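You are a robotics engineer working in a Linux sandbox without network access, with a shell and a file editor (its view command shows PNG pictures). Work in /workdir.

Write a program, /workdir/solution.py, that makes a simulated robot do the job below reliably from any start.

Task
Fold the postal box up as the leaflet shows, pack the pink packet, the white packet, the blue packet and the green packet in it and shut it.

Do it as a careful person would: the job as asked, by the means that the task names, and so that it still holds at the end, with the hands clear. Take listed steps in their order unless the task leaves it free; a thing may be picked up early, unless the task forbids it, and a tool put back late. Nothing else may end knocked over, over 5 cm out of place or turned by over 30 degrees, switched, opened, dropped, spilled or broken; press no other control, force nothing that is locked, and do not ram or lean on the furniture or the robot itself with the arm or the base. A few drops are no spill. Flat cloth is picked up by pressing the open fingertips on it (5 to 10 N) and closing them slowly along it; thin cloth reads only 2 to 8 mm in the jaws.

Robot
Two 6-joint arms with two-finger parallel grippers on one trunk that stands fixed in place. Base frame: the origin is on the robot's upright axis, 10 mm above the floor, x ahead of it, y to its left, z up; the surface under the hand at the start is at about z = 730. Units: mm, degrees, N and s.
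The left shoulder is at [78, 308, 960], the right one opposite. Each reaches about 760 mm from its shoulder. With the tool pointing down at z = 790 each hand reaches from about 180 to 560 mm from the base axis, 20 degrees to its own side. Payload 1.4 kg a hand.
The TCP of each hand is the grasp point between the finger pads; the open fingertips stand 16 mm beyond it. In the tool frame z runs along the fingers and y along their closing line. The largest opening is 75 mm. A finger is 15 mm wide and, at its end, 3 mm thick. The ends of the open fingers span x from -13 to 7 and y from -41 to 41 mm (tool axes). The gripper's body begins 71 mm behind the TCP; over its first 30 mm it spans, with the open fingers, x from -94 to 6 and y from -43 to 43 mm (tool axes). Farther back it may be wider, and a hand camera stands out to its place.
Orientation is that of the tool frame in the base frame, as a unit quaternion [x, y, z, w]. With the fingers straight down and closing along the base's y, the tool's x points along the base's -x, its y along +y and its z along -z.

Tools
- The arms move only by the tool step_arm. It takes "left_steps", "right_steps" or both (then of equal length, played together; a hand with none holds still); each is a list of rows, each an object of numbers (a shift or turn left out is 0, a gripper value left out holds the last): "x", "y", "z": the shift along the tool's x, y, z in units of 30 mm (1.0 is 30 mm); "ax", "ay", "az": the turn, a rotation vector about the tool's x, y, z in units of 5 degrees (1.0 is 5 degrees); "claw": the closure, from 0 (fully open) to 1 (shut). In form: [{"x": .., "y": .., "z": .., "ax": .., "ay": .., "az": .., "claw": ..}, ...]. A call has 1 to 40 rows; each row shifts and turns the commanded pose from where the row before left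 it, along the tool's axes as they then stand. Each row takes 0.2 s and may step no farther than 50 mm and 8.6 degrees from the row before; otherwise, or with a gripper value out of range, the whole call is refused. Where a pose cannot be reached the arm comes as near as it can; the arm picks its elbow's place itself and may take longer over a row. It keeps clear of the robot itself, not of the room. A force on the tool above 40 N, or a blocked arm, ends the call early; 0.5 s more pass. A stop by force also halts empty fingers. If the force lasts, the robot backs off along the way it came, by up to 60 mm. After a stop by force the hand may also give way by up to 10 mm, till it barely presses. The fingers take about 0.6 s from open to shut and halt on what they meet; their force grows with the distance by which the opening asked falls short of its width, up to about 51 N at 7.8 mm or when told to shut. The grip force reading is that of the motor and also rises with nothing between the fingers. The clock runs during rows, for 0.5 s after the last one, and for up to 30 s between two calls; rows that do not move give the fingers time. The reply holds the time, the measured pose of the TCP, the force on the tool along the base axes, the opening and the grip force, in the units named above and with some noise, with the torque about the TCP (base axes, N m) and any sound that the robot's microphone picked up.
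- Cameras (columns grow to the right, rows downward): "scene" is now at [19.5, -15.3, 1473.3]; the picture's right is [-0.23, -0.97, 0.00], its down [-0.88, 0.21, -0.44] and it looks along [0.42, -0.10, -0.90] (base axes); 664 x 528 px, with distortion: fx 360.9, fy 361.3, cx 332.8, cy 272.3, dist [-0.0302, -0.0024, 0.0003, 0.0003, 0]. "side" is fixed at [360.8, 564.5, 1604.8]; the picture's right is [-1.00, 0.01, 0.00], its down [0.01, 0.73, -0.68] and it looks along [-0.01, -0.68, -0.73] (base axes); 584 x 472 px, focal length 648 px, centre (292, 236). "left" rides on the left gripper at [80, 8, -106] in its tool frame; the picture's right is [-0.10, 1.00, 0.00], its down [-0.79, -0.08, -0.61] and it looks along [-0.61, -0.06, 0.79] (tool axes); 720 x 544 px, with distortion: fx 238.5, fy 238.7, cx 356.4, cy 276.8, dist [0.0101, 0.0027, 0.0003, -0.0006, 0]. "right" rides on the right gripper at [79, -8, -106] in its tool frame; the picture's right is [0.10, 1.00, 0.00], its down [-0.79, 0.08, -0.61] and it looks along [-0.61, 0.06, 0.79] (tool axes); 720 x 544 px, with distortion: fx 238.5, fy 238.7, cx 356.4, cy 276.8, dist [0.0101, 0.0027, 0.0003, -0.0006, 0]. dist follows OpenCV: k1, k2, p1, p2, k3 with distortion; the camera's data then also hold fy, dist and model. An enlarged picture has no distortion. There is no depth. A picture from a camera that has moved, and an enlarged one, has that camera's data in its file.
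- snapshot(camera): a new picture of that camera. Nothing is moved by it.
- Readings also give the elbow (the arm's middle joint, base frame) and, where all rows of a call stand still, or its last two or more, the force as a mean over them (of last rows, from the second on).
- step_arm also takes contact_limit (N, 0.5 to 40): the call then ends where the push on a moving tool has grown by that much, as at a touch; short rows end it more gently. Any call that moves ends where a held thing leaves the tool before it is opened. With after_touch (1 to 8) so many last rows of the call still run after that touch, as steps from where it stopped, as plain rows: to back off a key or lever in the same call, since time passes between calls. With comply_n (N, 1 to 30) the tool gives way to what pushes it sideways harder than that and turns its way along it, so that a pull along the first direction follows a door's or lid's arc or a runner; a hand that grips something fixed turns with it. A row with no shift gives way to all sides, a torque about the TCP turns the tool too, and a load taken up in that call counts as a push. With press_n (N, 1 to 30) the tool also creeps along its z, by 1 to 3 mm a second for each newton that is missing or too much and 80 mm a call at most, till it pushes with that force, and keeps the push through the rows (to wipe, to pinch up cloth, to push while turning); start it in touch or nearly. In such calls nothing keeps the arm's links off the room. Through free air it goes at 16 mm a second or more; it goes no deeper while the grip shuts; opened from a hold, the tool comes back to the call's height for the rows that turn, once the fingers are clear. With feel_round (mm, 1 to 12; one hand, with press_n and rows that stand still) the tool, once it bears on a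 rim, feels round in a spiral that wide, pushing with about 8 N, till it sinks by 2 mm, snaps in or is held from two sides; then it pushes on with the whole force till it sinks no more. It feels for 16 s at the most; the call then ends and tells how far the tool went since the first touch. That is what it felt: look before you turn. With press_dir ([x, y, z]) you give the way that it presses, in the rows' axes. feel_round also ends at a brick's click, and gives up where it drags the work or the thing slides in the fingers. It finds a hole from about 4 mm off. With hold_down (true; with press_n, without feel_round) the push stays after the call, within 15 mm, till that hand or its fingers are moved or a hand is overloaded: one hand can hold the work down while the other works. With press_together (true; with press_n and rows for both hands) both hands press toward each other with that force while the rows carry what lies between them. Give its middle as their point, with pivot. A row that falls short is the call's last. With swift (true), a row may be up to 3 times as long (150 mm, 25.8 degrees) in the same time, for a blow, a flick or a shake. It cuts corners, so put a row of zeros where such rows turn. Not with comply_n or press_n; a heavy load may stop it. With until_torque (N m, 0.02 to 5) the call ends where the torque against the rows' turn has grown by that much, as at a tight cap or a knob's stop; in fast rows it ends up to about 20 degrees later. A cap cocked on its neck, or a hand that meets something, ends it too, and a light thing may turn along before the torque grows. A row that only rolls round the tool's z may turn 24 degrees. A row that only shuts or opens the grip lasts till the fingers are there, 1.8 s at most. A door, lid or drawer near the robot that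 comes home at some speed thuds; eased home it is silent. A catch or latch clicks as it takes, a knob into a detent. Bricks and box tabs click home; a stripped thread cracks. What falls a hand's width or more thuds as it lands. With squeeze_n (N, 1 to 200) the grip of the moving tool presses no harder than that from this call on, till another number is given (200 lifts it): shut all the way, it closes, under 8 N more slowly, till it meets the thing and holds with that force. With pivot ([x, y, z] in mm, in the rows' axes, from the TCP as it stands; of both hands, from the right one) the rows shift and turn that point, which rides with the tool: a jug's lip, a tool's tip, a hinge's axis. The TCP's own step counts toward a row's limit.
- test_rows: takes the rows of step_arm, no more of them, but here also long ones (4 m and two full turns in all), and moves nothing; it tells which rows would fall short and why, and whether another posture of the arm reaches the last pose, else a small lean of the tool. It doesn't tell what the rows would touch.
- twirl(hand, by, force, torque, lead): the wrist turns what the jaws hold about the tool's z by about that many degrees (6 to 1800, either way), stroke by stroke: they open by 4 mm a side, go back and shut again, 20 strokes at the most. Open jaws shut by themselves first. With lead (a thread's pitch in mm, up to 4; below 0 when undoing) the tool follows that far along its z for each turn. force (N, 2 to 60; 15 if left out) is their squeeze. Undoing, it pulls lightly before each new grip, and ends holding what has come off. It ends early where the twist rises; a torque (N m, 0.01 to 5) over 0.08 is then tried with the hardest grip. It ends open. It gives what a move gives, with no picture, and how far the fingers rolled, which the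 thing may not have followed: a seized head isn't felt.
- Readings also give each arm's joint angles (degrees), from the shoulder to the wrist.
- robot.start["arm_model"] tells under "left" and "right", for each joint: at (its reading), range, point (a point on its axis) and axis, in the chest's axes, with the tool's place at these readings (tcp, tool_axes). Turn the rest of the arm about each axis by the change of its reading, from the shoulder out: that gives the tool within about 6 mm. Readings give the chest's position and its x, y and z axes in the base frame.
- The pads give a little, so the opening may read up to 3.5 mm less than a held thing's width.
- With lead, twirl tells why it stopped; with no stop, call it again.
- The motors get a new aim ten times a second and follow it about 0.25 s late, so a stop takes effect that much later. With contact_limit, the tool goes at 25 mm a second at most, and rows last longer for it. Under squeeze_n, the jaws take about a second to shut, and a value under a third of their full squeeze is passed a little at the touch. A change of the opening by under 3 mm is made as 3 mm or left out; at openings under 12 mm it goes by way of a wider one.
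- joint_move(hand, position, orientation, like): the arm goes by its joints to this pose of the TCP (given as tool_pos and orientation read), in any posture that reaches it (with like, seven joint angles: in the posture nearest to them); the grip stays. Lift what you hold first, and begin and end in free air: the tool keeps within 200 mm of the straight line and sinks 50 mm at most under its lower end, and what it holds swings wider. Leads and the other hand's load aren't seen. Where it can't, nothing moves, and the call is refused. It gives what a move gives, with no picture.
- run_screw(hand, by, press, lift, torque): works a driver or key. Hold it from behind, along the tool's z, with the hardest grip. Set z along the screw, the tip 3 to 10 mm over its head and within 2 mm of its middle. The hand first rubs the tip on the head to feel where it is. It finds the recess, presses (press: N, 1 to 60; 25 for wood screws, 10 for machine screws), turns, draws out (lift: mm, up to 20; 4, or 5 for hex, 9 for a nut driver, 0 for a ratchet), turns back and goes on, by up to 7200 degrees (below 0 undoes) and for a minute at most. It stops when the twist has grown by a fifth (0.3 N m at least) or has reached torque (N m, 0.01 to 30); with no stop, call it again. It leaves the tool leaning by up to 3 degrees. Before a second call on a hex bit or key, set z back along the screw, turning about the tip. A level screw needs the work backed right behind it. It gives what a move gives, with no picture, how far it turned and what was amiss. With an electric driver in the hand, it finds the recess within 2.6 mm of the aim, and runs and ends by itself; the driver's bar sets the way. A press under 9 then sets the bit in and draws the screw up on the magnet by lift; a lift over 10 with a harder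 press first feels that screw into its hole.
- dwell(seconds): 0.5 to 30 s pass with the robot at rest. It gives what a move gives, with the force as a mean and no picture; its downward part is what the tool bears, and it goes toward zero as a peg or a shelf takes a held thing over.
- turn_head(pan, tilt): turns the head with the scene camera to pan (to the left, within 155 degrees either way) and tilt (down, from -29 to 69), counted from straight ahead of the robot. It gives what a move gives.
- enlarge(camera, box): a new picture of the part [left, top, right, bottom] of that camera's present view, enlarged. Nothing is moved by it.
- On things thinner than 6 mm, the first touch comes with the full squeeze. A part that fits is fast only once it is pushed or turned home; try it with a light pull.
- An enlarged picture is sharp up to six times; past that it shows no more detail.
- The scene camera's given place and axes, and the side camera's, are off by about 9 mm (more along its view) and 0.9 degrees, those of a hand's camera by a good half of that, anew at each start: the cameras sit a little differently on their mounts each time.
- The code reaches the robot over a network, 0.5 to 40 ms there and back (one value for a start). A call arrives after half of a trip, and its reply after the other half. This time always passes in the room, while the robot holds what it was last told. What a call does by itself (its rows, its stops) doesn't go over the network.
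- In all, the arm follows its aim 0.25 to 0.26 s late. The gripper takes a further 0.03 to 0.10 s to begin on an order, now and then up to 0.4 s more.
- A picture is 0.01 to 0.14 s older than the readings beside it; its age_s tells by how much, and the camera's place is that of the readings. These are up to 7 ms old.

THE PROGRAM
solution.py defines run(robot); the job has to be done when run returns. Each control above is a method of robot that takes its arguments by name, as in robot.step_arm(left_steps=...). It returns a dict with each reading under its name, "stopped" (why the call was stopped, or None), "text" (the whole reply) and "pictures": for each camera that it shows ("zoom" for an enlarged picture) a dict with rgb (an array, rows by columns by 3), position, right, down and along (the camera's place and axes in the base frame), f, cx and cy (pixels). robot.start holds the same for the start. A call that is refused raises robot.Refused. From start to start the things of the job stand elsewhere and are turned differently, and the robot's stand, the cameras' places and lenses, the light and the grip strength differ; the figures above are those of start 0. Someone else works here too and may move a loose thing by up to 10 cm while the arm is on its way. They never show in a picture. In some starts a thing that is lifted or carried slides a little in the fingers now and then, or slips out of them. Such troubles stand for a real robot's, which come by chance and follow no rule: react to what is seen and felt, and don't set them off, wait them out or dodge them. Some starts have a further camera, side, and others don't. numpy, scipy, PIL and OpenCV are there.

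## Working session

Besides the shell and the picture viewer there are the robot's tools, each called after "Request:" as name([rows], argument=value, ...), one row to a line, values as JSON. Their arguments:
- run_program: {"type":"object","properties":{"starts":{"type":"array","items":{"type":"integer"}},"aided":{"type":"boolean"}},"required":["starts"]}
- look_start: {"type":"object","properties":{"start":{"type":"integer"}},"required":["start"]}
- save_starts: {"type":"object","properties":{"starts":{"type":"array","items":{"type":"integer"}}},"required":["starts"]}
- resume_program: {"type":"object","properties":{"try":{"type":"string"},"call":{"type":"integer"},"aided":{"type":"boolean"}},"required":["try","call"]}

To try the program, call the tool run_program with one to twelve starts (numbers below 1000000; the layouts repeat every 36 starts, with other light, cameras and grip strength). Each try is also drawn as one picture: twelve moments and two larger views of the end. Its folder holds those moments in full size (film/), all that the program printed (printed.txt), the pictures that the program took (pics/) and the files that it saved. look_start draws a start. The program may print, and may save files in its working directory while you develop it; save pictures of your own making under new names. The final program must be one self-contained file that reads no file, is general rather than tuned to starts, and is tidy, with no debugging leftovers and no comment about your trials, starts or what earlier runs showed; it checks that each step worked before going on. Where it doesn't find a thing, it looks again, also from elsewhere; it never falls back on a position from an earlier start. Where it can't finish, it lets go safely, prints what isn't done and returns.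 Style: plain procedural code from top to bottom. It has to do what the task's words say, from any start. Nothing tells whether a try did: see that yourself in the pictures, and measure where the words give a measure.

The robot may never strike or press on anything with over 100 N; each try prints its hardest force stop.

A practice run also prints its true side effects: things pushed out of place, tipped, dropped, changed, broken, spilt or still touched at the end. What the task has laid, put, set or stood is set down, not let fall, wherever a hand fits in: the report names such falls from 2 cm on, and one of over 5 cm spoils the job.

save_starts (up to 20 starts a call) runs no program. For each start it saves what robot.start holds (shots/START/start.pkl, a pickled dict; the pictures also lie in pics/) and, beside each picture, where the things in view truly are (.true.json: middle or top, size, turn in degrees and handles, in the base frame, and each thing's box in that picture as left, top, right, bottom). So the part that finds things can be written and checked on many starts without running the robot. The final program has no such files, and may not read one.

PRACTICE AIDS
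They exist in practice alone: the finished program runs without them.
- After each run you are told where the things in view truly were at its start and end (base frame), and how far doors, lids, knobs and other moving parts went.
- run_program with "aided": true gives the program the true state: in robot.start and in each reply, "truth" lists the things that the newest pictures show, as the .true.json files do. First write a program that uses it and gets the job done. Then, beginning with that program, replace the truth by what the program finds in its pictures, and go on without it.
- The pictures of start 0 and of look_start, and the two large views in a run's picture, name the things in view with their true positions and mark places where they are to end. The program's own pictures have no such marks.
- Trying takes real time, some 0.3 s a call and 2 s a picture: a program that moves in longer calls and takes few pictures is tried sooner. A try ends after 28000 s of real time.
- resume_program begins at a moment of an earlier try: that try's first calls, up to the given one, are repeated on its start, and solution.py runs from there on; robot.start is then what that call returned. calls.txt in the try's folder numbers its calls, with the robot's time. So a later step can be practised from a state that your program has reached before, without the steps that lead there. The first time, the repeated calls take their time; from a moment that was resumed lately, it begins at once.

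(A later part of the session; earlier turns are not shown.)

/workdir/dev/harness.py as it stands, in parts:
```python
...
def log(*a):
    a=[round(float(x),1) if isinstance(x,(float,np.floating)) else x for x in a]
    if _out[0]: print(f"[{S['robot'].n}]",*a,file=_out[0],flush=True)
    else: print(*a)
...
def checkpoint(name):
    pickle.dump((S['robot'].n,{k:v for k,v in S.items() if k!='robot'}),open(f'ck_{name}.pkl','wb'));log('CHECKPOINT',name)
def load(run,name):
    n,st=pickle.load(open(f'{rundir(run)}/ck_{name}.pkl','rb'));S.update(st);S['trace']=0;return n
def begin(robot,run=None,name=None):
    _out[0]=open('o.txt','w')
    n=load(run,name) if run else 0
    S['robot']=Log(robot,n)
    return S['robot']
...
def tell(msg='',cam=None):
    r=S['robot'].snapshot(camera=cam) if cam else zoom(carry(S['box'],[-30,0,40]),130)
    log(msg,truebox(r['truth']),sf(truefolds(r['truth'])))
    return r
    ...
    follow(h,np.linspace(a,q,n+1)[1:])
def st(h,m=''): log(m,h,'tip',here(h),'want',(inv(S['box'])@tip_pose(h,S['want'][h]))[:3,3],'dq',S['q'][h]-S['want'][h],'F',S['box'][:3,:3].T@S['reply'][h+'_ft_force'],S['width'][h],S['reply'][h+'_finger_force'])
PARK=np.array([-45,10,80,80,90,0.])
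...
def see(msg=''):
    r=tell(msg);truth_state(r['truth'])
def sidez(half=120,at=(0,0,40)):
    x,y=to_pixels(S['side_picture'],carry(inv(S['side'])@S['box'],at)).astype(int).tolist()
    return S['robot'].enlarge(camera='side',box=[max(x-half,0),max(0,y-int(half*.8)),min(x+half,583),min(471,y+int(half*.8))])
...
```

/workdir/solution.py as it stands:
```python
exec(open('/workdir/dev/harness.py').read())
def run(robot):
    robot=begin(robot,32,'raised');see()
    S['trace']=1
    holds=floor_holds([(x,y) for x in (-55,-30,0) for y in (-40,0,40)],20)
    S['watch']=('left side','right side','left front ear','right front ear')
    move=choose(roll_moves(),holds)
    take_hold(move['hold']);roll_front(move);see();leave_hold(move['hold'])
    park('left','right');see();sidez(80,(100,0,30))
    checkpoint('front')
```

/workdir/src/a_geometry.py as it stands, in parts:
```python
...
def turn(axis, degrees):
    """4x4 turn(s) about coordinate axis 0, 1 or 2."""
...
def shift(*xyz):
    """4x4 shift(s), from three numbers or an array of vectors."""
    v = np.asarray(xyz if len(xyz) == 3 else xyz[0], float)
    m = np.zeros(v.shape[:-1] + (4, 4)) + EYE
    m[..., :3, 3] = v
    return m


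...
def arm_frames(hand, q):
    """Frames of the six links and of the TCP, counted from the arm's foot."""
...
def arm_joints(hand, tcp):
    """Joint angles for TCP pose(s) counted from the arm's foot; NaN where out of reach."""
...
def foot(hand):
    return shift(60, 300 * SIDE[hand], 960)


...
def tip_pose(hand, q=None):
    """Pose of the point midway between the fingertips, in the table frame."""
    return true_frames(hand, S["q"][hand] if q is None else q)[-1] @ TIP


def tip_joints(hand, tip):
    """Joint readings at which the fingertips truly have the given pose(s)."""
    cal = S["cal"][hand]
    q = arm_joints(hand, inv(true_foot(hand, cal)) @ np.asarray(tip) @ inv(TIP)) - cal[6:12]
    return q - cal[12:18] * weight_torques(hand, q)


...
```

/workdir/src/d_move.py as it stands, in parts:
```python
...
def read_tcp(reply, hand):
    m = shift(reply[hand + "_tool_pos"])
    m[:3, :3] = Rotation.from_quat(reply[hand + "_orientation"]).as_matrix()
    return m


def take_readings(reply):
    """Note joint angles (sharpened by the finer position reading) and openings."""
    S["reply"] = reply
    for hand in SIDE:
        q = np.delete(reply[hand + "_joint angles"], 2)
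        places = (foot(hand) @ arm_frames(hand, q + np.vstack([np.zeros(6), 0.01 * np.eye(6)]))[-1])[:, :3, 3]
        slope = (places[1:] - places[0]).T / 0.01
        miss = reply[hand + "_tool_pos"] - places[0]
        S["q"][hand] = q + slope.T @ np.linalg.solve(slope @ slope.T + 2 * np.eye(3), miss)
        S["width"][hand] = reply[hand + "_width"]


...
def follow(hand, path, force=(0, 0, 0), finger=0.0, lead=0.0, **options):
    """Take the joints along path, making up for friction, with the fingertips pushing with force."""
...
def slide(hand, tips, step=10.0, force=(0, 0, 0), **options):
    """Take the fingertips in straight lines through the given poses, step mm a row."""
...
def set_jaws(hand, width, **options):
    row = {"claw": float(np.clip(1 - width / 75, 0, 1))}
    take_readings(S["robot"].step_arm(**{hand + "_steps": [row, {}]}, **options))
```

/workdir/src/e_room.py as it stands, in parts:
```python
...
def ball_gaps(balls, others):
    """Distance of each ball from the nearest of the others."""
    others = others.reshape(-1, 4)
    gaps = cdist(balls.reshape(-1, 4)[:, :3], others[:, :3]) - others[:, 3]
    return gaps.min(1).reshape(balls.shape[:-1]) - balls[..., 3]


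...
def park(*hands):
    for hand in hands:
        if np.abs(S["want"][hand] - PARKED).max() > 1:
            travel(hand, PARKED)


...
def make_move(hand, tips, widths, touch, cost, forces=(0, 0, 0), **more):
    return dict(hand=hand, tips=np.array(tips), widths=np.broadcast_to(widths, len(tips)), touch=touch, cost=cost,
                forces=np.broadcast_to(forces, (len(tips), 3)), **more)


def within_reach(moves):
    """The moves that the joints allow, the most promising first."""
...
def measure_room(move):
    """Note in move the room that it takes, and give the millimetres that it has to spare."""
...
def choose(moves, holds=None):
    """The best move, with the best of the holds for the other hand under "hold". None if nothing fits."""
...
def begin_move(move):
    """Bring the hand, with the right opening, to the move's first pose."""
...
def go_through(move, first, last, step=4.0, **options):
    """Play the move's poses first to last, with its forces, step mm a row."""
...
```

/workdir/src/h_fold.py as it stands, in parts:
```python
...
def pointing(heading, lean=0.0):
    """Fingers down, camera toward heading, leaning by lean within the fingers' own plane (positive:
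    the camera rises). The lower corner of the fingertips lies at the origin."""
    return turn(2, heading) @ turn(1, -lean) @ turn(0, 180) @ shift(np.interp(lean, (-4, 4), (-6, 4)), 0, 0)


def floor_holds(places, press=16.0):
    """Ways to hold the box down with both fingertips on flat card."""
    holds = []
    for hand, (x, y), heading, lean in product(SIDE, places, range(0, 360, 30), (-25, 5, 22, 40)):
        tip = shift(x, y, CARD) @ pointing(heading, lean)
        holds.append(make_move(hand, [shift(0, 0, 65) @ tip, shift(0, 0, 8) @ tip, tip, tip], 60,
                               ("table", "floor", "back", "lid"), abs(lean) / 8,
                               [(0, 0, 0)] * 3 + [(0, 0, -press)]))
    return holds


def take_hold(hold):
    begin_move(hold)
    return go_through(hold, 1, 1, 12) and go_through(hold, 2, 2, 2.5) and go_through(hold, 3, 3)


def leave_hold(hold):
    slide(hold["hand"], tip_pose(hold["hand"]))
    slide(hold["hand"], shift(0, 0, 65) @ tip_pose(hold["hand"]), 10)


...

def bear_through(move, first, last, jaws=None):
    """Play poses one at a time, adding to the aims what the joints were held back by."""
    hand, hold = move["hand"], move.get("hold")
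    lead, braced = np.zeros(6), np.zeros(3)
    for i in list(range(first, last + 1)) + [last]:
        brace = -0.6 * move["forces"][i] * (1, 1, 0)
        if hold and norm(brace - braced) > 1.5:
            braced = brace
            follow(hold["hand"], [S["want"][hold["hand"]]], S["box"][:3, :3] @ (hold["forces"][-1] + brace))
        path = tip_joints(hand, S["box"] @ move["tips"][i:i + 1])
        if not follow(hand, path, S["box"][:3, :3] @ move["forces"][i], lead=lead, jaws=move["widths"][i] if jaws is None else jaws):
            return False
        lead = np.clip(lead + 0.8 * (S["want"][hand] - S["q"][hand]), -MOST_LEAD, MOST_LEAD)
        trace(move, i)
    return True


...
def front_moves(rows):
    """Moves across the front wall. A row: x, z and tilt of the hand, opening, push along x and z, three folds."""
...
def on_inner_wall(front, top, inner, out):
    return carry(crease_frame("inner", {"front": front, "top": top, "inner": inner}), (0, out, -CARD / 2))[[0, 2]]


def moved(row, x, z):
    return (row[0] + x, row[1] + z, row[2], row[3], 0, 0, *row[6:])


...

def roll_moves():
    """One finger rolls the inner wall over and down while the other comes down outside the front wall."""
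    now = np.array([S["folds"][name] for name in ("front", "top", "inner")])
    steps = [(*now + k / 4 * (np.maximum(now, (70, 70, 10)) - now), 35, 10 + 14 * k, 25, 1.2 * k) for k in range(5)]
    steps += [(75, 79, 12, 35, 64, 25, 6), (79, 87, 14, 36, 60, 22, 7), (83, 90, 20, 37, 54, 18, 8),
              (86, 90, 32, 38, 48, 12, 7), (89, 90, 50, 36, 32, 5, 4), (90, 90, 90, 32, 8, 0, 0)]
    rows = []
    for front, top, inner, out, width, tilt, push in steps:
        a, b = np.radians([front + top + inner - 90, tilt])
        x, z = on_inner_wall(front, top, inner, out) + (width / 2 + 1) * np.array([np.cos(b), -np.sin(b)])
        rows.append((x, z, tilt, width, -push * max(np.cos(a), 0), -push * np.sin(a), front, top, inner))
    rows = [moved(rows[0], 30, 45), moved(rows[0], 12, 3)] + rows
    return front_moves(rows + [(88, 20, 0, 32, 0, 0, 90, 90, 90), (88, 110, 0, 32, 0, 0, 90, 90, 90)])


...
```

View /workdir/dev/a.png

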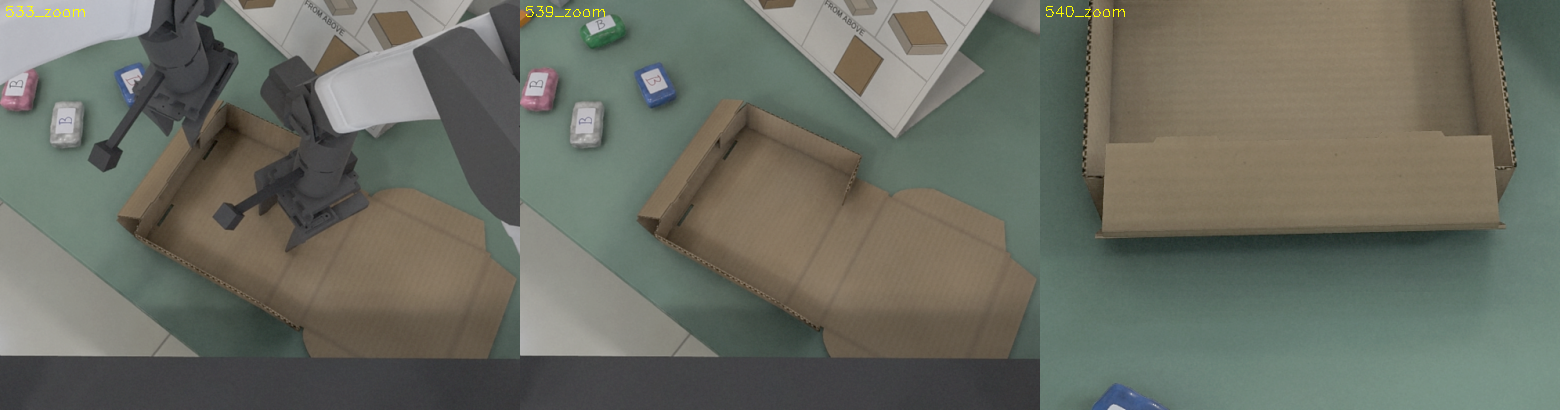

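```bash
cd /workdir && python3 - <<'E'
p='src/h_fold.py';s=open(p).read()
a=s.index('def roll_moves')
s=s[:a]+'''def span_row(outer, tilt, width, *rest):
    """A row of front_moves from the place of the outer fingertip."""
    a = np.radians(tilt)
    return (outer[0] - width / 2 * np.cos(a), outer[1] + width / 2 * np.sin(a), tilt, width, *rest)


def roll_moves():
    """The outer finger stands the front wall up and stays there; the other rolls the inner wall down."""
    now = [S["folds"][name] for name in ("front", "top", "inner")]
    rows = [span_row((93.1 + 48 * np.cos(np.radians(front)), 28), 0, 75, -push, 0, front, *now[1:])
            for front, push in zip(np.linspace(now[0], 84, 4), (0, 2, 3.5, 5))]
    rows += [span_row((96, 30), tilt, width, -7, 0, 84, *now[1:]) for tilt, width in ((20, 75), (40, 75), (42, 52))]
    for *folds, out, height, fx, fz in ((86, 32, 68, 36, 30, -5, -1), (88, 36, 85, 36, 29, -3, -4),
                                        (89, 44, 98, 35, 26, -2, -4), (90, 58, 102, 33, 22, -1, -3),
                                        (90, 90, 90, 30, 19.5, 0, 0)):
        outer = (93.1 + height * np.cos(np.radians(folds[0])), height)
        x, z = on_inner_wall(*folds, out) - outer
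        rows.append(span_row(outer, np.degrees(np.arctan2(z, -x)), np.hypot(x, z), fx, fz, *folds))
    rows = [moved(rows[0], 10, 55), moved(rows[0], 10, 0)] + rows
    return front_moves(rows + [(88, 20, 0, 32, 0, 0, 90, 90, 90), (88, 110, 0, 32, 0, 0, 90, 90, 90)])


def roll_front(move):
    hand, last = move["hand"], len(move["tips"]) - 3
    begin_move(move)
    if go_through(move, 1, 1, 10) and bear_through(move, 2, last - 1):
        go_through(move, last, last)
        st(hand);tell()
        set_jaws(hand, 0)
        st(hand);tell()
    set_jaws(hand, max(S["width"][hand], 32))
    go_through(move, last + 2, last + 2, 8)
'''
open(p,'w').write(s)
E
sed -i "s/begin(robot,32,'raised')/begin(robot,33,'front')/" solution.py
```

```text
(no output)
```

Request:
resume_program(try="033_start25", call=479, aided=true)

```text
start 25: the program ran to its end; ended at 836 s after 37 calls; force stops 0; side effects: none; picture: runs/034_start25/film.png
truly, at the start (base frame, mm): postal box middle [399.0, -1.0, 736.0], turned 151.0 degrees; packet middle [579.0, 335.0, 748.0], turned -2.0 degrees; postal box inside top [398.0, -2.0, 738.0], turned 151.0 degrees; packet middle [517.0, 255.0, 744.0], turned 3.0 degrees; packet middle [587.0, 162.0, 745.0], turned -153.0 degrees; packet middle [694.0, 255.0, 749.0], turned -61.0 degrees; postal box back wall middle [344.0, -103.0, 736.0], turned to -0.0 degrees (shut 90.0, open 0.0); postal box right back ear middle [229.0, -40.0, 736.0], turned to 0.0 degrees (shut 90.0, open 0.0); postal box lid middle [291.0, -200.0, 736.0], turned to 0.0 degrees (shut 90.0, open 0.0); postal box right side middle [284.0, 61.0, 736.0], turned to 0.0 degrees (shut 90.0, open 0.0); postal box right lid wing middle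 [183.0, -145.0, 736.0], turned to 0.0 degrees (shut 90.0, open 0.0); postal box left back ear middle [459.0, -164.0, 736.0], turned to 0.0 degrees (shut 90.0, open 0.0); postal box left side middle [514.0, -63.0, 736.0], turned to 0.0 degrees (shut 90.0, open 0.0); postal box right front ear middle [340.0, 165.0, 736.0], turned to -0.0 degrees (shut 90.0, open 0.0); postal box left lid wing middle [395.0, -260.0, 736.0], turned to 0.0 degrees (shut 90.0, open 0.0); postal box front wall middle [454.0, 101.0, 736.0], turned to -0.0 degrees (shut 90.0, open 0.0)
truly, at the end (base frame, mm): postal box middle [384.0, -3.0, 736.0], turned 151.0 degrees; packet middle [579.0, 335.0, 748.0], turned -2.0 degrees; postal box inside top [383.0, -4.0, 738.0], turned 151.0 degrees; packet middle [517.0, 255.0, 744.0], turned 3.0 degrees; packet middle [587.0, 162.0, 745.0], turned -153.0 degrees; packet middle [694.0, 255.0, 749.0], turned -61.0 degrees; plywood divider middle [93.0, -647.0, 793.0], turned -127.0 degrees; plywood divider middle [71.0, -677.0, 793.0], turned -127.0 degrees; postal box lid flap middle [223.0, -294.0, 736.0], turned to 0.0 degrees (shut 90.0, open 0.0); plywood divider middle [48.0, -708.0, 793.0], turned -127.0 degrees; postal box left lid wing middle [379.0, -262.0, 736.0], turned to 0.1 degrees (shut 90.0, open 0.0); plywood divider middle [25.0, -738.0, 793.0], turned -127.0 degrees; divider holder middle [48.0, -708.0, 747.0], turned -127.0 degrees; postal box lid middle [275.0, -201.0, 736.0], turned to 0.0 degrees (shut 90.0, open 0.0); plywood divider middle [3.0, -769.0, 793.0], turned -127.0 degrees
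truly, parts that move: postal box back wall turns from 90 (shut) to 0 (open) degrees: -0 at the start, -0 to -0 on the way, -0 at the end; postal box right back ear turns from 90 (shut) to 0 (open) degrees: 0 at the start, -3.5 to 0 on the way, -3.4 at the end; postal box lid turns from 90 (shut) to 0 (open) degrees: 0 at the start, 0 to 0 on the way, 0 at the end; postal box right side turns from 90 (shut) to 0 (open) degrees: 0 at the start, 0 to 92.2 on the way, 79.3 at the end; postal box right lid wing turns from 90 (shut) to 0 (open) degrees: 0 at the start, 0 to 0 on the way, 0 at the end; postal box left back ear turns from 90 (shut) to 0 (open) degrees: 0 at the start, 0 to 84 on the way, 83.9 at the end; postal box left side turns from 90 (shut) to 0 (open) degrees: 0 at the start, 0 to 91 on the way, 81.1 at the end; postal box right front ear turns from 90 (shut) to 0 (open) degrees: -0 at the start, -0 to 117.9 on the way, 81.2 at the end
```

```bash
cd /workdir && dev/o
```

```text
/workdir/runs/034_start25
[480]  ([385.0, 0.0, 736.0], 61.0, 0) 
[488] 2 front 51/51 top 32/32 inner 63/63 LS 81 RS 79 LFE 83 RFE 81 | err 1 -2 0 | F -0 -0 -2 | box 0 -1 0 0
[489] 3 front 62/60 top 32/32 inner 63/63 LS 81 RS 79 LFE 83 RFE 82 | err -0 -1 -0 | F -2 -0 -0 | box 0 -1 0 0
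[491] 4 front 73/75 top 32/31 inner 63/62 LS 80 RS 78 LFE 86 RFE 86 | err -4 1 -1 | F -3 0 -1 | box 0 -1 0 0
[492] 5 front 84/89 top 32/27 inner 63/59 LS 80 RS 78 LFE 92 RFE 100 | err -6 1 1 | F -4 -0 -1 | box 0 -1 0 0
[494] 6 front 84/88 top 32/27 inner 63/59 LS 80 RS 78 LFE 90 RFE 96 | err -3 2 -0 | F -5 -0 2 | box 0 -1 0 0
[495] 7 front 84/88 top 32/27 inner 63/59 LS 80 RS 78 LFE 90 RFE 96 | err -3 2 0 | F -4 -1 3 | box 0 -1 0 0
[496] 8 front 84/86 top 32/27 inner 63/59 LS 80 RS 79 LFE 89 RFE 89 | err -4 2 4 | F -4 -3 1 | box 0 -1 0 0
[497] 9 front 86/91 top 32/27 inner 68/66 LS 80 RS 80 LFE 94 RFE 94 | err -1 -1 1 | F -2 -0 -3 | box 0 -1 0 0
[499] 10 front 88/88 top 36/27 inner 85/84 LS 81 RS 81 LFE 89 RFE 89 | err 3 -2 7 | F -1 -1 -8 | box 0 -1 0 0
[500] STOPPED stopped in row 2 (left hand): the held thing left the tool; the commanded pose is now the measured one
[501] 11 front 89/88 top 44/29 inner 98/98 LS 83 RS 83 LFE 89 RFE 89 | err 1 -1 10 | F -0 -0 -13 | box 1 -0 0 0
[502] 12 front 90/89 top 58/29 inner 102/106 LS 84 RS 84 LFE 89 RFE 89 | err -1 -1 14 | F 1 -1 -13 | box 1 -0 0 0
[503] 12 front 90/89 top 58/33 inner 102/108 LS 85 RS 85 LFE 89 RFE 89 | err 1 -1 13 | F 1 -0 -18 | box 1 -0 0 0
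[504]  left tip [ 86.1 -23.8  35.5] want [ 88.2 -22.9  19.5] dq [ 0.  -1.8 -0.3  1.5 -0.6 -0.4] F [1.9 2.2 6.1] 14.6 45.6
[505]  ([386.0, 1.0, 736.0], 61.0, 0) front 89 top 42 inner 115 RS 86 RFE 90 RBE -3 LS 86 LFE 90 LBE 84
[506]  left tip [ 88.2 -24.1  35. ] want [ 88.2 -22.9  19.5] dq [ 0.3 -1.8 -0.2  1.4  0.7 -0.4] F [-0.2 -5.4  6.5] 8.2 50.3
[507]  ([386.0, 1.0, 736.0], 61.0, 0) front 91 top 55 inner 123 RS 88 RFE 90 RBE -3 LS 88 LFE 90 LBE 84
[510]  ([384.0, -3.0, 736.0], 61.0, 0) front 52 top 32 inner 67 RS 79 RFE 81 RBE -3 LS 81 LFE 83 LBE 84
[515]  ([384.0, -3.0, 736.0], 61.0, 0) 
[516] CHECKPOINT front
```

```bash
cd /workdir && cat > solution.py <<'E'
exec(open('/workdir/dev/harness.py').read())
def run(robot):
    robot=begin(robot,33,'front');see()
    S['trace']=0
    holds=floor_holds([(x,y) for x in (-55,-30,0) for y in (-40,0,40)],20)
    moves=[m for m in roll_moves() if m['hand']=='left' and m['tips'][5][1,3]>10 and m['tips'][5][1,2]<-.1]
    move=choose(moves,holds)
    take_hold(move['hold'])
    hand, last = move["hand"], len(move["tips"]) - 3
    begin_move(move)
    go_through(move, 1, 1, 10); bear_through(move, 2, last - 2)
    go_through(move, last, last);st(hand);tell()
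    set_jaws(hand,18)
    low=shift(0,0,-10)@S['box']@move['tips'][last]
    slide(hand,low,4);st(hand);tell()
    set_jaws(hand,0,squeeze_n=15);st(hand);see()
    leave_hold(move['hold'])
    checkpoint('pinched')
    h=OTHER[hand]
    ms=[]
    for y,heading,lean,side in product((-45,-60),(0,180),(0,),(0,15,25,35)):
        tip=shift(87,y,55)@turn(0,side)@pointing(heading,lean)
        ms.append(make_move(h,[shift(0,0,30)@tip,shift(0,0,5)@tip,tip,tip],0,FRONT,side/5,[(0,0,0)]*3+[(0,0,-30)]))
    m=choose(ms,[make_move(hand,[inv(S['box'])@low]*2,10,FRONT,0)])
    log(m['score'],m['tips'][2])
    begin_move(m);go_through(m,1,2,4);st(h)
    for f in (10,15,20,25,30,35):
        ok=follow(h,[S['want'][h]],(0,0,-f));st(h,f);tell()
        if not ok: break
    go_through(m,0,0);tell()
    set_jaws(hand,32,squeeze_n=200);tell()
    go_through(move, last + 2, last + 2, 8)
    see();park('left','right');sidez(80,(100,0,30))
    checkpoint('front')
E
```

```text
(no output)
```

Request:
resume_program(try="033_start25", call=479, aided=true)

```text
start 25: the program crashed; ended at 785 s after 1 calls; force stops 0; side effects: none; picture: runs/035_start25/film.png
truly, at the start (base frame, mm): postal box middle [399.0, -1.0, 736.0], turned 151.0 degrees; packet middle [579.0, 335.0, 748.0], turned -2.0 degrees; postal box inside top [398.0, -2.0, 738.0], turned 151.0 degrees; packet middle [517.0, 255.0, 744.0], turned 3.0 degrees; packet middle [587.0, 162.0, 745.0], turned -153.0 degrees; packet middle [694.0, 255.0, 749.0], turned -61.0 degrees; postal box back wall middle [344.0, -103.0, 736.0], turned to -0.0 degrees (shut 90.0, open 0.0); postal box right back ear middle [229.0, -40.0, 736.0], turned to 0.0 degrees (shut 90.0, open 0.0); postal box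 lid middle [291.0, -200.0, 736.0], turned to 0.0 degrees (shut 90.0, open 0.0); postal box right side middle [284.0, 61.0, 736.0], turned to 0.0 degrees (shut 90.0, open 0.0); postal box right lid wing middle [183.0, -145.0, 736.0], turned to 0.0 degrees (shut 90.0, open 0.0); postal box left back ear middle [459.0, -164.0, 736.0], turned to 0.0 degrees (shut 90.0, open 0.0); postal box left side middle [514.0, -63.0, 736.0], turned to 0.0 degrees (shut 90.0, open 0.0); postal box right front ear middle [340.0, 165.0, 736.0], turned to -0.0 degrees (shut 90.0, open 0.0); postal box left lid wing middle [395.0, -260.0, 736.0], turned to 0.0 degrees (shut 90.0, open 0.0); postal box front wall middle [454.0, 101.0, 736.0], turned to -0.0 degrees (shut 90.0, open 0.0)
truly, at the end (base frame, mm): postal box middle [385.0, 0.0, 736.0], turned 151.0 degrees; packet middle [579.0, 335.0, 748.0], turned -2.0 degrees; postal box inside top [385.0, -1.0, 738.0], turned 151.0 degrees; packet middle [517.0, 255.0, 744.0], turned 3.0 degrees; packet middle [587.0, 162.0, 745.0], turned -153.0 degrees; packet middle [694.0, 255.0, 749.0], turned -61.0 degrees; plywood divider middle [93.0, -647.0, 793.0], turned -127.0 degrees; plywood divider middle [71.0, -677.0, 793.0], turned -127.0 degrees; postal box lid flap middle [223.0, -290.0, 736.0], turned to 0.0 degrees (shut 90.0, open 0.0); plywood divider middle [48.0, -708.0, 793.0], turned -127.0 degrees; postal box left lid wing middle [379.0, -259.0, 736.0], turned to 0.1 degrees (shut 90.0, open 0.0); plywood divider middle [25.0, -738.0, 793.0], turned -127.0 degrees; divider holder middle [48.0, -708.0, 747.0], turned -127.0 degrees; postal box lid middle [275.0, -197.0, 736.0], turned to -0.0 degrees (shut 90.0, open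 0.0); plywood divider middle [3.0, -769.0, 793.0], turned -127.0 degrees
truly, parts that move: postal box back wall turns from 90 (shut) to 0 (open) degrees: -0 at the start, -0 to -0 on the way, -0 at the end; postal box right back ear turns from 90 (shut) to 0 (open) degrees: 0 at the start, 0 to 0 on the way, 0 at the end; postal box lid turns from 90 (shut) to 0 (open) degrees: 0 at the start, 0 to 0 on the way, -0 at the end; postal box right side turns from 90 (shut) to 0 (open) degrees: 0 at the start, 0 to 0 on the way, 0 at the end; postal box right lid wing turns from 90 (shut) to 0 (open) degrees: 0 at the start, 0 to 0 on the way, 0 at the end; postal box left back ear turns from 90 (shut) to 0 (open) degrees: 0 at the start, 0 to 0 on the way, 0 at the end; postal box left side turns from 90 (shut) to 0 (open) degrees: 0 at the start, 0 to 0 on the way, 0 at the end; postal box right front ear turns from 90 (shut) to 0 (open) degrees: -0 at the start, -0 to -0 on the way, -0 at the end
Traceback (most recent call last):
  File "solution.py", line 8, in run
    take_hold(move['hold'])
              ~~~~^^^^^^^^
TypeError: 'NoneType' object is not subscriptable
```

```bash
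cd /workdir && dev/o
```

```text
/workdir/runs/035_start25
[480]  ([385.0, 0.0, 736.0], 61.0, 0) 
```

```bash
cd /workdir && cat > dev/dry.py <<'E'
# dry run of solution.py against a kinematic stand-in (no physics, no pictures)
import os,sys,time
src=open('/workdir/solution.py').read()
os.makedirs('/tmp/dry',exist_ok=True);os.chdir('/tmp/dry')
exec(src)
class Fake:
    Refused=RuntimeError
    start={'truth':[]}
    def __init__(s): s.p=None
    def rep(s):
        if s.p is None: s.p={h:foot(h)@arm_frames(h,S['q'][h])[-1] for h in SIDE};s.w=dict(S['width'])
        r={'stopped':None,'text':'','truth':[],'pictures':{}}
        for h in SIDE:
            q=arm_joints(h,inv(foot(h))@s.p[h]);assert np.isfinite(q).all(),'unreachable'
            r.update({h+'_tool_pos':s.p[h][:3,3],h+'_orientation':Rotation.from_matrix(s.p[h][:3,:3]).as_quat(),h+'_joint angles':np.insert(q,2,0),h+'_width':s.w[h],h+'_finger_force':0,h+'_ft_force':np.zeros(3)})
        return r
    def step_arm(s,**k):
        s.rep()
        for h in SIDE:
            rows=k.get(h+'_steps') or []
            assert len(rows)<=40
            for r in rows:
                if 'claw' in r: s.w[h]=max(75*(1-r['claw']),2.3)
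            if rows: s.p[h]=foot(h)@arm_frames(h,S['want'][h])[-1]
        return s.rep()
    def __getattr__(s,n): return lambda **k:s.rep()
t=time.time()
try: run(Fake())
finally: print(open('o.txt').read()[-int(sys.argv[1]) if len(sys.argv)>1 else -1500:],'dry time',round(time.time()-t,1))
E
python3 - <<'E'
s=open('/workdir/solution.py').read()
s=s.replace("moves=[m for m in roll_moves() if m['hand']=='left' and m['tips'][5][1,3]>10 and m['tips'][5][1,2]<-.1]","moves=roll_moves()")
s=s.replace("product((-45,-60),(0,180),(0,),(0,15,25,35))","product((-60,-75,-90),(0,180),(-20,0,20),(0,15,25,35,45))")
open('/workdir/solution.py','w').write(s)
E
python3 dev/dry.py
```

```text
[480]  None 
[502]  left tip [ 88.2 -22.9  19.5] want [ 88.2 -22.9  19.5] dq [ 0.  0.  0. -0.  0.  0.] F [0. 0. 0.] 9.8 0
[503]  None 
[505]  left tip [ 88.2 -22.9   9.5] want [ 88.2 -22.9   9.5] dq [ 0.  0. -0.  0.  0. -0.] F [0. 0. 0.] 18.0 0
[506]  None 
[507]  left tip [ 88.2 -22.9   9.5] want [ 88.2 -22.9   9.5] dq [ 0.  0. -0.  0.  0. -0.] F [0. 0. 0.] 2.3 0
[508]  None 
[510] CHECKPOINT pinched
 dry time 2.3Traceback (most recent call last):
  File "/workdir/dev/dry.py", line 28, in <module>
    try: run(Fake())
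         ~~~^^^^^^^^
  File "<string>", line 25, in run
TypeError: 'NoneType' object is not subscriptable
```

```bash
cd /workdir && cat > solution.py <<'E'
exec(open('/workdir/dev/harness.py').read())
def run(robot):
    robot=begin(robot,33,'front');see()
    S['trace']=0
    holds=floor_holds([(x,y) for x in (-55,-30,0) for y in (-40,0,40)],20)
    ms=[]
    for y,heading,lean,side in product((-30,-60,-85),(0,180,30,150,-30,210),(-30,-15,0,15,30),(-15,0,15,30)):
        tip=shift(87,y,55)@turn(0,side)@pointing(heading,lean)@shift(-np.interp(lean, (-4, 4), (-6, 4))-1,0,0)
        ms.append(make_move('right',[shift(0,0,30)@tip,shift(0,0,5)@tip,tip,tip],0,FRONT,abs(side)/2+abs(lean)/2,[(0,0,0)]*3+[(0,0,-30)]))
    move=choose([m for m in roll_moves() if m['tips'][5][1,3]>-10],holds);log(move['tips'][5])
    hand, last = move["hand"], len(move["tips"]) - 3
    low=shift(0,0,-10)@S['box']@move['tips'][last]
    f=dict(S['folds']);S['folds'].update(front=90,top=60,inner=120)
    m=choose(ms,[make_move(hand,[inv(S['box'])@low]*2,10,FRONT,0)]);S['folds']=f
    log(m['score'],m['tips'][2],m['path'][2])
    take_hold(move['hold'])
    begin_move(move)
    go_through(move, 1, 1, 10); bear_through(move, 2, last - 2)
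    go_through(move, last, last);st(hand);tell()
    set_jaws(hand,18)
    slide(hand,low,4);st(hand);tell()
    set_jaws(hand,0,squeeze_n=15);st(hand);see();S['folds'].update(front=90,top=60,inner=120)
    leave_hold(move['hold'])
    checkpoint('pinched')
    h=OTHER[hand]
    begin_move(m);go_through(m,1,2,4);st(h)
    for f in (10,15,20,25,30,35):
        ok=follow(h,[S['want'][h]],(0,0,-f));st(h,f);tell()
        if not ok: break
    go_through(m,0,0);tell()
    set_jaws(hand,32,squeeze_n=200);tell()
    go_through(move, last + 2, last + 2, 8)
    see();park('left','right');sidez(80,(100,0,30))
    checkpoint('front')
E
python3 dev/dry.py 3000 | cut -c1-150
```

```text
[480]  None 
 dry time 1.5Traceback (most recent call last):
  File "/workdir/dev/dry.py", line 28, in <module>
    try: run(Fake())
         ~~~^^^^^^^^
  File "<string>", line 10, in run
TypeError: 'NoneType' object is not subscriptable
```

```bash
cd /workdir && cat > dev/t.py <<'E'
exec(open('/workdir/dev/harness.py').read())
load(33,'front')
for m in within_reach(roll_moves()):
    print(m['hand'],m['tips'][5][:3,3],m['tips'][5][:3,0],round(m['score']),round(measure_room(m)),m['path'][7])
m=roll_moves()[2];print(tip_joints('left',S['box']@m['tips']))
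E
python3 dev/t.py
```

```text
left [60.6 -1.  28. ] [0. 1. 0.] 27 30 [ 19.   64.4  56.4  69.5  49.2 -13.5]
left [60.6 -5.9 29.2] [ 0.   1.  -0.2] 26 30 [17.8 51.4 80.7 43.4 47.6 -4.8]
left [60.6 21.  28. ] [0. 1. 0.] 26 30 [ 18.6  58.7  67.8  64.2  49.3 -14. ]
left [60.6 -5.4 30.5] [ 0.   0.9 -0.4] 22 30 [ 17.   41.  102.9  15.   47.8   5.6]
left [ 60.6 -27.9  29.2] [ 0.   1.  -0.2] 22 30 [18.3 56.  71.8 47.3 47.6 -4.2]
left [60.6 16.1 29.2] [ 0.   1.  -0.2] 22 30 [17.3 47.3 88.7 40.1 47.5 -5.5]
left [ 60.6 -27.4  30.5] [ 0.   0.9 -0.4] 17 23 [17.5 44.6 96.  17.8 48.   6.3]
left [60.6 16.6 30.5] [ 0.   0.9 -0.4] 17 30 [ 16.3  37.6 109.3  12.6  47.6   4.8]
left [ 60.6 -23.   28. ] [0. 1. 0.] 8 30 [ 19.4  72.2  40.8  77.   49.1 -13. ]
[[ 29.2  54.1  59.3  69.   88.7  -0.5]
 [ 29.3  58.1  64.5  59.8  88.7  -0.4]
 [ 30.5  58.2  64.4  59.8  88.6   0.8]
 [ 31.4  58.3  64.2  59.9  88.6   1.7]
 [ 32.4  58.4  63.9  60.1  88.6   2.7]
 [ 33.5  58.6  63.5  60.2  88.6   3.8]
 [ 26.1  58.2  63.6  61.5  68.6  -3.7]
 [ 19.   64.4  56.4  69.5  49.2 -13.5]
 [ 17.4  67.1  53.8  71.5  47.5 -16. ]
 [ 20.9  61.9  60.1  64.9  58.5  -9.9]
 [ 26.1  58.5  64.   60.6  73.5  -3.7]
 [ 29.7  58.3  64.6  59.4  84.3  -0. ]
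 [ 30.2  58.7  64.8  58.9  86.9   0.5]
 [ 30.2  59.   64.9  58.5  88.6   0.5]
 [ 30.3  59.   64.8  58.6  88.6   0.6]
 [ 30.1  53.   55.   74.3  88.6   0.4]]
```

```bash
cd /workdir && cat > dev/t.py <<'E'
exec(open('/workdir/dev/harness.py').read())
load(33,'front')
holds=floor_holds([(x,y) for x in (-55,-30,0) for y in (-40,0,40)],20)
ms=within_reach(roll_moves())
for m in ms: measure_room(m)
for h in within_reach([h for h in holds if h['hand']=='right']):
    r=measure_room(h)
    if r>0: print(h['tips'][2][:3,3],h['tips'][2][:3,0],round(h['score']),round(r),[round(ball_gaps(h["balls"][1:], m["balls"]).min()) for m in ms])
E
python3 dev/t.py | sort -t[ -k4 -n | tail -12
```

```text
[-50.3   2.7   5.5] [-0.8 -0.5 -0.4] 27 30 [-20, -20, -22, -26, -21, -24, -21, -28, -18]
[-55.   -5.4   5.5] [ 0.   0.9 -0.4] 27 19 [-20, -26, -27, -28, -17, -31, -32, -31, -22]
[-52.3   4.7   5.5] [-0.5 -0.8 -0.4] 27 30 [-17, -26, -21, -32, -24, -28, -31, -25, -18]
[-55.  -43.7   4.5] [-0.  -0.9  0.4] 27 16 [-16, -14, -14, -21, -17, -24, -14, -37, -26]
[-25.3  42.7   5.5] [-0.8 -0.5 -0.4] 27 30 [-15, -26, -30, -30, -17, -30, -29, -31, -2]
[-50.3  -2.7   5.5] [-0.8  0.5 -0.4] 27 12 [-15, -20, -21, -22, -13, -20, -21, -26, -10]
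[-52.3  44.7   5.5] [-0.5 -0.8 -0.4] 27 27 [-15, -16, -14, -23, -15, -19, -16, -28, -8]
[-55.   -4.    3.3] [-0.  -1.   0.1] 29 30 [-15, -15, -18, -27, -11, -28, -19, -30, -19]
[-53.    3.5   3.3] [0.5 0.9 0.1] 29 24 [-12, -19, -11, -9, -19, -11, -18, -6, -14]
[-53.   43.5   3.3] [0.5 0.9 0.1] 29 30 [-12, -16, -11, -19, -15, -17, -18, -18, -13]
[-53.  -36.5   3.3] [0.5 0.9 0.1] 29 5 [-7, -7, -9, -10, -12, -12, -5, -15, -14]
[-50.3  42.7   5.5] [-0.8 -0.5 -0.4] 27 30 [-2, -12, -21, -21, 4, -23, -10, -21, 16]
```

```bash
cd /workdir && cp src/h_fold.py dev/h_fold_hook.py && python3 - <<'E'
p='src/h_fold.py';s=open(p).read()
a=s.index('def span_row')
s=s[:a]+'''def roll_moves():
    """One finger stands the front wall up, wipes the inner wall over and turns it down,
    while the other comes down outside the front wall."""
    front, top, inner = (S["folds"][name] for name in ("front", "top", "inner"))
    rows = []
    for angle, push in zip(np.linspace(front, 90, 4), (0, 1.5, 3, 5)):
        x, z = on_inner_wall(angle, 0, 0, -6.8)
        rows.append((x + 3 + 20, z - 6, 0, 40, -push, 0, angle, top, inner))
    for top, inner, out, width, fx, fz in ((45, 3, 2, 40, -5, -1), (55, 5, 12, 40, -5, -1), (68, 8, 24, 46, -4, -2),
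                                           (78, 10, 36, 50, -3, -3), (88, 14, 38, 50, -1, -7), (90, 30, 38, 48, 2, -7),
                                           (90, 55, 38, 34, 1, -4), (90, 90, 38, 12, 0, -2)):
        x, z = on_inner_wall(90, top, inner, out)
        rows.append((x + 1 + width / 2, z, 0, width, fx, fz, 90, top, inner))
    rows = [moved(rows[0], 22, 75), moved(rows[0], 15, 0)] + rows
    return front_moves(rows + [(88, 20, 0, 32, 0, 0, 90, 90, 90), (88, 110, 0, 32, 0, 0, 90, 90, 90)])


def roll_front(move):
    hand, last = move["hand"], len(move["tips"]) - 3
    begin_move(move)
    if go_through(move, 1, 1, 10) and bear_through(move, 2, last - 1, floating=range(6, 10)):
        go_through(move, last, last, squeeze_n=20)
        st(hand);tell()
        set_jaws(hand, 0)
        st(hand);tell()
    set_jaws(hand, max(S["width"][hand], 32), squeeze_n=200)
    go_through(move, last + 2, last + 2, 8)
'''
s=s.replace("def bear_through(move, first, last, jaws=None):","def bear_through(move, first, last, jaws=None, floating=()):")
s=s.replace('''        lead = np.clip(lead + 0.8 * (S["want"][hand] - S["q"][hand]), -MOST_LEAD, MOST_LEAD)
''','''        if i in floating:
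            rise = tip_pose(hand)[2, 3] - move["tips"][i][2, 3]
            path = tip_joints(hand, shift(0, 0, rise) @ S["box"] @ move["tips"][i:i + 1])
        lead = np.clip(lead + 0.8 * (path[0] - S["q"][hand]), -MOST_LEAD, MOST_LEAD)
''')
s=s.replace('''    for hand, (x, y), heading, lean in product(SIDE, places, range(0, 360, 30), (-25, 5, 22, 40)):
        tip = shift(x, y, CARD) @ pointing(heading, lean)
        holds.append(make_move(hand, [shift(0, 0, 65) @ tip, shift(0, 0, 8) @ tip, tip, tip], 60,
                               ("table", "floor", "back", "lid"), abs(lean) / 8,''','''    for hand, (x, y), heading, lean, roll in product(SIDE, places, range(0, 360, 30), (-40, -20, 0, 20), (-35, -18, 0, 18, 35)):
        tip = shift(x, y, CARD) @ turn(2, heading) @ turn(0, roll) @ pointing(0, lean)
        holds.append(make_move(hand, [shift(0, 0, 65) @ tip, shift(0, 0, 8) @ tip, tip, tip], 0,
                               ("table", "floor", "back", "lid"), np.hypot(lean + 10, roll) * press / 60,''')
s=s.replace("with both fingertips on flat card","with the shut fingertips on flat card")
open(p,'w').write(s)
E
cat > solution.py <<'E'
exec(open('/workdir/dev/harness.py').read())
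def run(robot):
    robot=begin(robot,32,'raised');see()
    S['trace']=1
    holds=floor_holds([(x,y) for x in (-55,-25) for y in (-40,0,40)],20)
    S['watch']=('left side','right side','left front ear','right front ear')
    move=choose(roll_moves(),holds);log(move['score'],move['hold']['tips'][2][:3].T)
    take_hold(move['hold']);roll_front(move);see();leave_hold(move['hold'])
    park('left','right');see();sidez(80,(100,0,30))
    checkpoint('front')
E
python3 dev/dry.py 400 | cut -c1-150
```

```text
None
[469] 12 front 90/nan top 90/nan inner 55/nan LS nan RS nan LFE nan RFE nan | err 0 0 -0 | F 1 -0 -4 | box  None
[470]  left tip [90.3 -0.9 11.5] want [90.3 -0.9 11.5] dq [-0.  0. -0.  0.  0.  0.] F [0. 0. 0.] 12.0 0
[471]  None 
[472]  left tip [90.3 -0.9 11.5] want [90.3 -0.9 11.5] dq [-0.  0. -0.  0.  0.  0.] F [0. 0. 0.] 2.3 0
[473]  None 
[476]  None 
[481]  None 
[482] CHECKPOINT front
 dry time 2.5
```

Request:
resume_program(try="032_start25", call=446, aided=true)

```text
start 25: the program ran to its end; ended at 795 s after 36 calls; force stops 0; side effects: none; picture: runs/036_start25/film.png
truly, at the start (base frame, mm): postal box middle [399.0, -1.0, 736.0], turned 151.0 degrees; packet middle [579.0, 335.0, 748.0], turned -2.0 degrees; postal box inside top [398.0, -2.0, 738.0], turned 151.0 degrees; packet middle [517.0, 255.0, 744.0], turned 3.0 degrees; packet middle [587.0, 162.0, 745.0], turned -153.0 degrees; packet middle [694.0, 255.0, 749.0], turned -61.0 degrees; postal box back wall middle [344.0, -103.0, 736.0], turned to -0.0 degrees (shut 90.0, open 0.0); postal box right back ear middle [229.0, -40.0, 736.0], turned to 0.0 degrees (shut 90.0, open 0.0); postal box lid middle [291.0, -200.0, 736.0], turned to 0.0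 degrees (shut 90.0, open 0.0); postal box right side middle [284.0, 61.0, 736.0], turned to 0.0 degrees (shut 90.0, open 0.0); postal box right lid wing middle [183.0, -145.0, 736.0], turned to 0.0 degrees (shut 90.0, open 0.0); postal box left back ear middle [459.0, -164.0, 736.0], turned to 0.0 degrees (shut 90.0, open 0.0); postal box left side middle [514.0, -63.0, 736.0], turned to 0.0 degrees (shut 90.0, open 0.0); postal box right front ear middle [340.0, 165.0, 736.0], turned to -0.0 degrees (shut 90.0, open 0.0); postal box left lid wing middle [395.0, -260.0, 736.0], turned to 0.0 degrees (shut 90.0, open 0.0); postal box front wall middle [454.0, 101.0, 736.0], turned to -0.0 degrees (shut 90.0, open 0.0)
truly, at the end (base frame, mm): postal box middle [380.0, -4.0, 736.0], turned 154.0 degrees; packet middle [579.0, 335.0, 748.0], turned -2.0 degrees; postal box inside top [379.0, -6.0, 738.0], turned 154.0 degrees; packet middle [517.0, 255.0, 744.0], turned 3.0 degrees; packet middle [587.0, 162.0, 745.0], turned -153.0 degrees; packet middle [694.0, 255.0, 749.0], turned -61.0 degrees; plywood divider middle [93.0, -647.0, 793.0], turned -127.0 degrees; plywood divider middle [71.0, -677.0, 793.0], turned -127.0 degrees; postal box lid flap middle [234.0, -303.0, 736.0], turned to 0.0 degrees (shut 90.0, open 0.0); plywood divider middle [48.0, -708.0, 793.0], turned -127.0 degrees; plywood divider middle [25.0, -738.0, 793.0], turned -127.0 degrees; postal box left lid wing middle [388.0, -263.0, 736.0], turned to 0.1 degrees (shut 90.0, open 0.0); divider holder middle [48.0, -708.0, 747.0], turned -127.0 degrees; postal box lid middle [280.0, -208.0, 736.0], turned to -0.2 degrees (shut 90.0, open 0.0); plywood divider middle [3.0, -769.0, 793.0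], turned -127.0 degrees
truly, parts that move: postal box back wall turns from 90 (shut) to 0 (open) degrees: -0 at the start, -0 to 4.1 on the way, 0.2 at the end; postal box right back ear turns from 90 (shut) to 0 (open) degrees: 0 at the start, -3.5 to 0 on the way, -2.5 at the end; postal box lid turns from 90 (shut) to 0 (open) degrees: 0 at the start, -0.2 to 0 on the way, -0.2 at the end; postal box right side turns from 90 (shut) to 0 (open) degrees: 0 at the start, 0 to 77.5 on the way, 65.7 at the end; postal box right lid wing turns from 90 (shut) to 0 (open) degrees: 0 at the start, 0 to 0 on the way, 0 at the end; postal box left back ear turns from 90 (shut) to 0 (open) degrees: 0 at the start, 0 to 84 on the way, 83.9 at the end; postal box left side turns from 90 (shut) to 0 (open) degrees: 0 at the start, 0 to 79.7 on the way, 66.9 at the end; postal box right front ear turns from 90 (shut) to 0 (open) degrees: -0 at the start, -0 to 159.7 on the way, 90.6 at the end
```

```bash
cd /workdir && dev/o
```

```text
/workdir/runs/036_start25
[447]  ([385.0, 0.0, 736.0], 61.0, 0) 
[447] 37.5 [[ -0.4  -0.9  -0.3]
 [ -0.8   0.5  -0.3]
 [  0.4   0.2  -0.9]
 [-52.7 -34.8   5. ]]
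[456] 2 front 40/47 top 39/53 inner 4/6 LS 80 RS 78 LFE 83 RFE 81 | err 2 -0 1 | F -1 -1 -0 | box 2 -1 0 0
[457] 3 front 57/60 top 39/45 inner 4/5 LS 80 RS 78 LFE 83 RFE 81 | err -0 1 -2 | F -2 -0 1 | box 2 -1 0 0
[459] 4 front 73/80 top 39/42 inner 4/5 LS 79 RS 76 LFE 87 RFE 87 | err -4 1 -2 | F -3 -0 4 | box 2 -1 0 0
[460] 5 front 90/93 top 39/39 inner 4/5 LS 79 RS 76 LFE 106 RFE 103 | err -2 1 -3 | F -4 -1 5 | box 2 -1 0 0
[461] 6 front 90/93 top 45/39 inner 3/5 LS 78 RS 76 LFE 106 RFE 103 | err 5 1 -10 | F -5 -1 7 | box 2 -1 0 2
[462] 7 front 90/95 top 55/39 inner 5/5 LS 78 RS 76 LFE 119 RFE 114 | err 10 1 -7 | F -7 -1 6 | box 2 -1 0 4
[463] 8 front 90/100 top 68/39 inner 8/5 LS 70 RS 75 LFE 132 RFE 146 | err 20 1 -5 | F -9 -1 4 | box 1 -0 0 4
[464] 9 front 90/105 top 78/39 inner 10/5 LS 68 RS 68 LFE 150 RFE 150 | err 28 2 -2 | F -12 -2 -1 | box 0 -1 0 4
[465] 10 front 90/109 top 88/39 inner 14/5 LS 62 RS 62 LFE 152 RFE 152 | err 22 10 -4 | F -13 -1 -6 | box -6 3 3 0
[467] 11 front 90/112 top 90/39 inner 30/5 LS 58 RS 58 LFE 152 RFE 152 | err 18 9 6 | F -13 -2 -7 | box -6 3 3 0
[468] 12 front 90/119 top 90/39 inner 55/5 LS 50 RS 50 LFE 158 RFE 158 | err 3 9 15 | F -12 -3 -12 | box -6 3 3 0
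[469] 12 front 90/122 top 90/39 inner 55/5 LS 47 RS 46 LFE 160 RFE 160 | err 2 8 14 | F -12 -4 -15 | box -6 3 3 0
[470]  left tip [99.9  3.3 11.3] want [90.3 -0.9 11.5] dq [-0.4  0.2 -0.1  1.   1.9 -0.3] F [1.6 2.3 2.9] 13.4 0.1
[471]  ([379.0, -4.0, 736.0], 64.0, 0) front 99 top 37 inner 4 RS 61 RFE 119 RBE -2 LS 63 LFE 118 LBE 84
[472]  left tip [99.7  2.3  8.9] want [90.3 -0.9 11.5] dq [-0.6  0.2  0.4  0.1  1.5 -0.2] F [0.6 1.7 2.5] 0.0 28.5
[473]  ([379.0, -4.0, 736.0], 64.0, 0) front 90 top 37 inner 4 RS 62 RFE 104 RBE -2 LS 64 LFE 103 LBE 84
[476]  ([379.0, -4.0, 736.0], 64.0, 0) front 66 top 36 inner 4 RS 66 RFE 91 RBE -2 LS 67 LFE 91 LBE 84
[481]  ([380.0, -4.0, 736.0], 64.0, 0) 
[482] CHECKPOINT front
```

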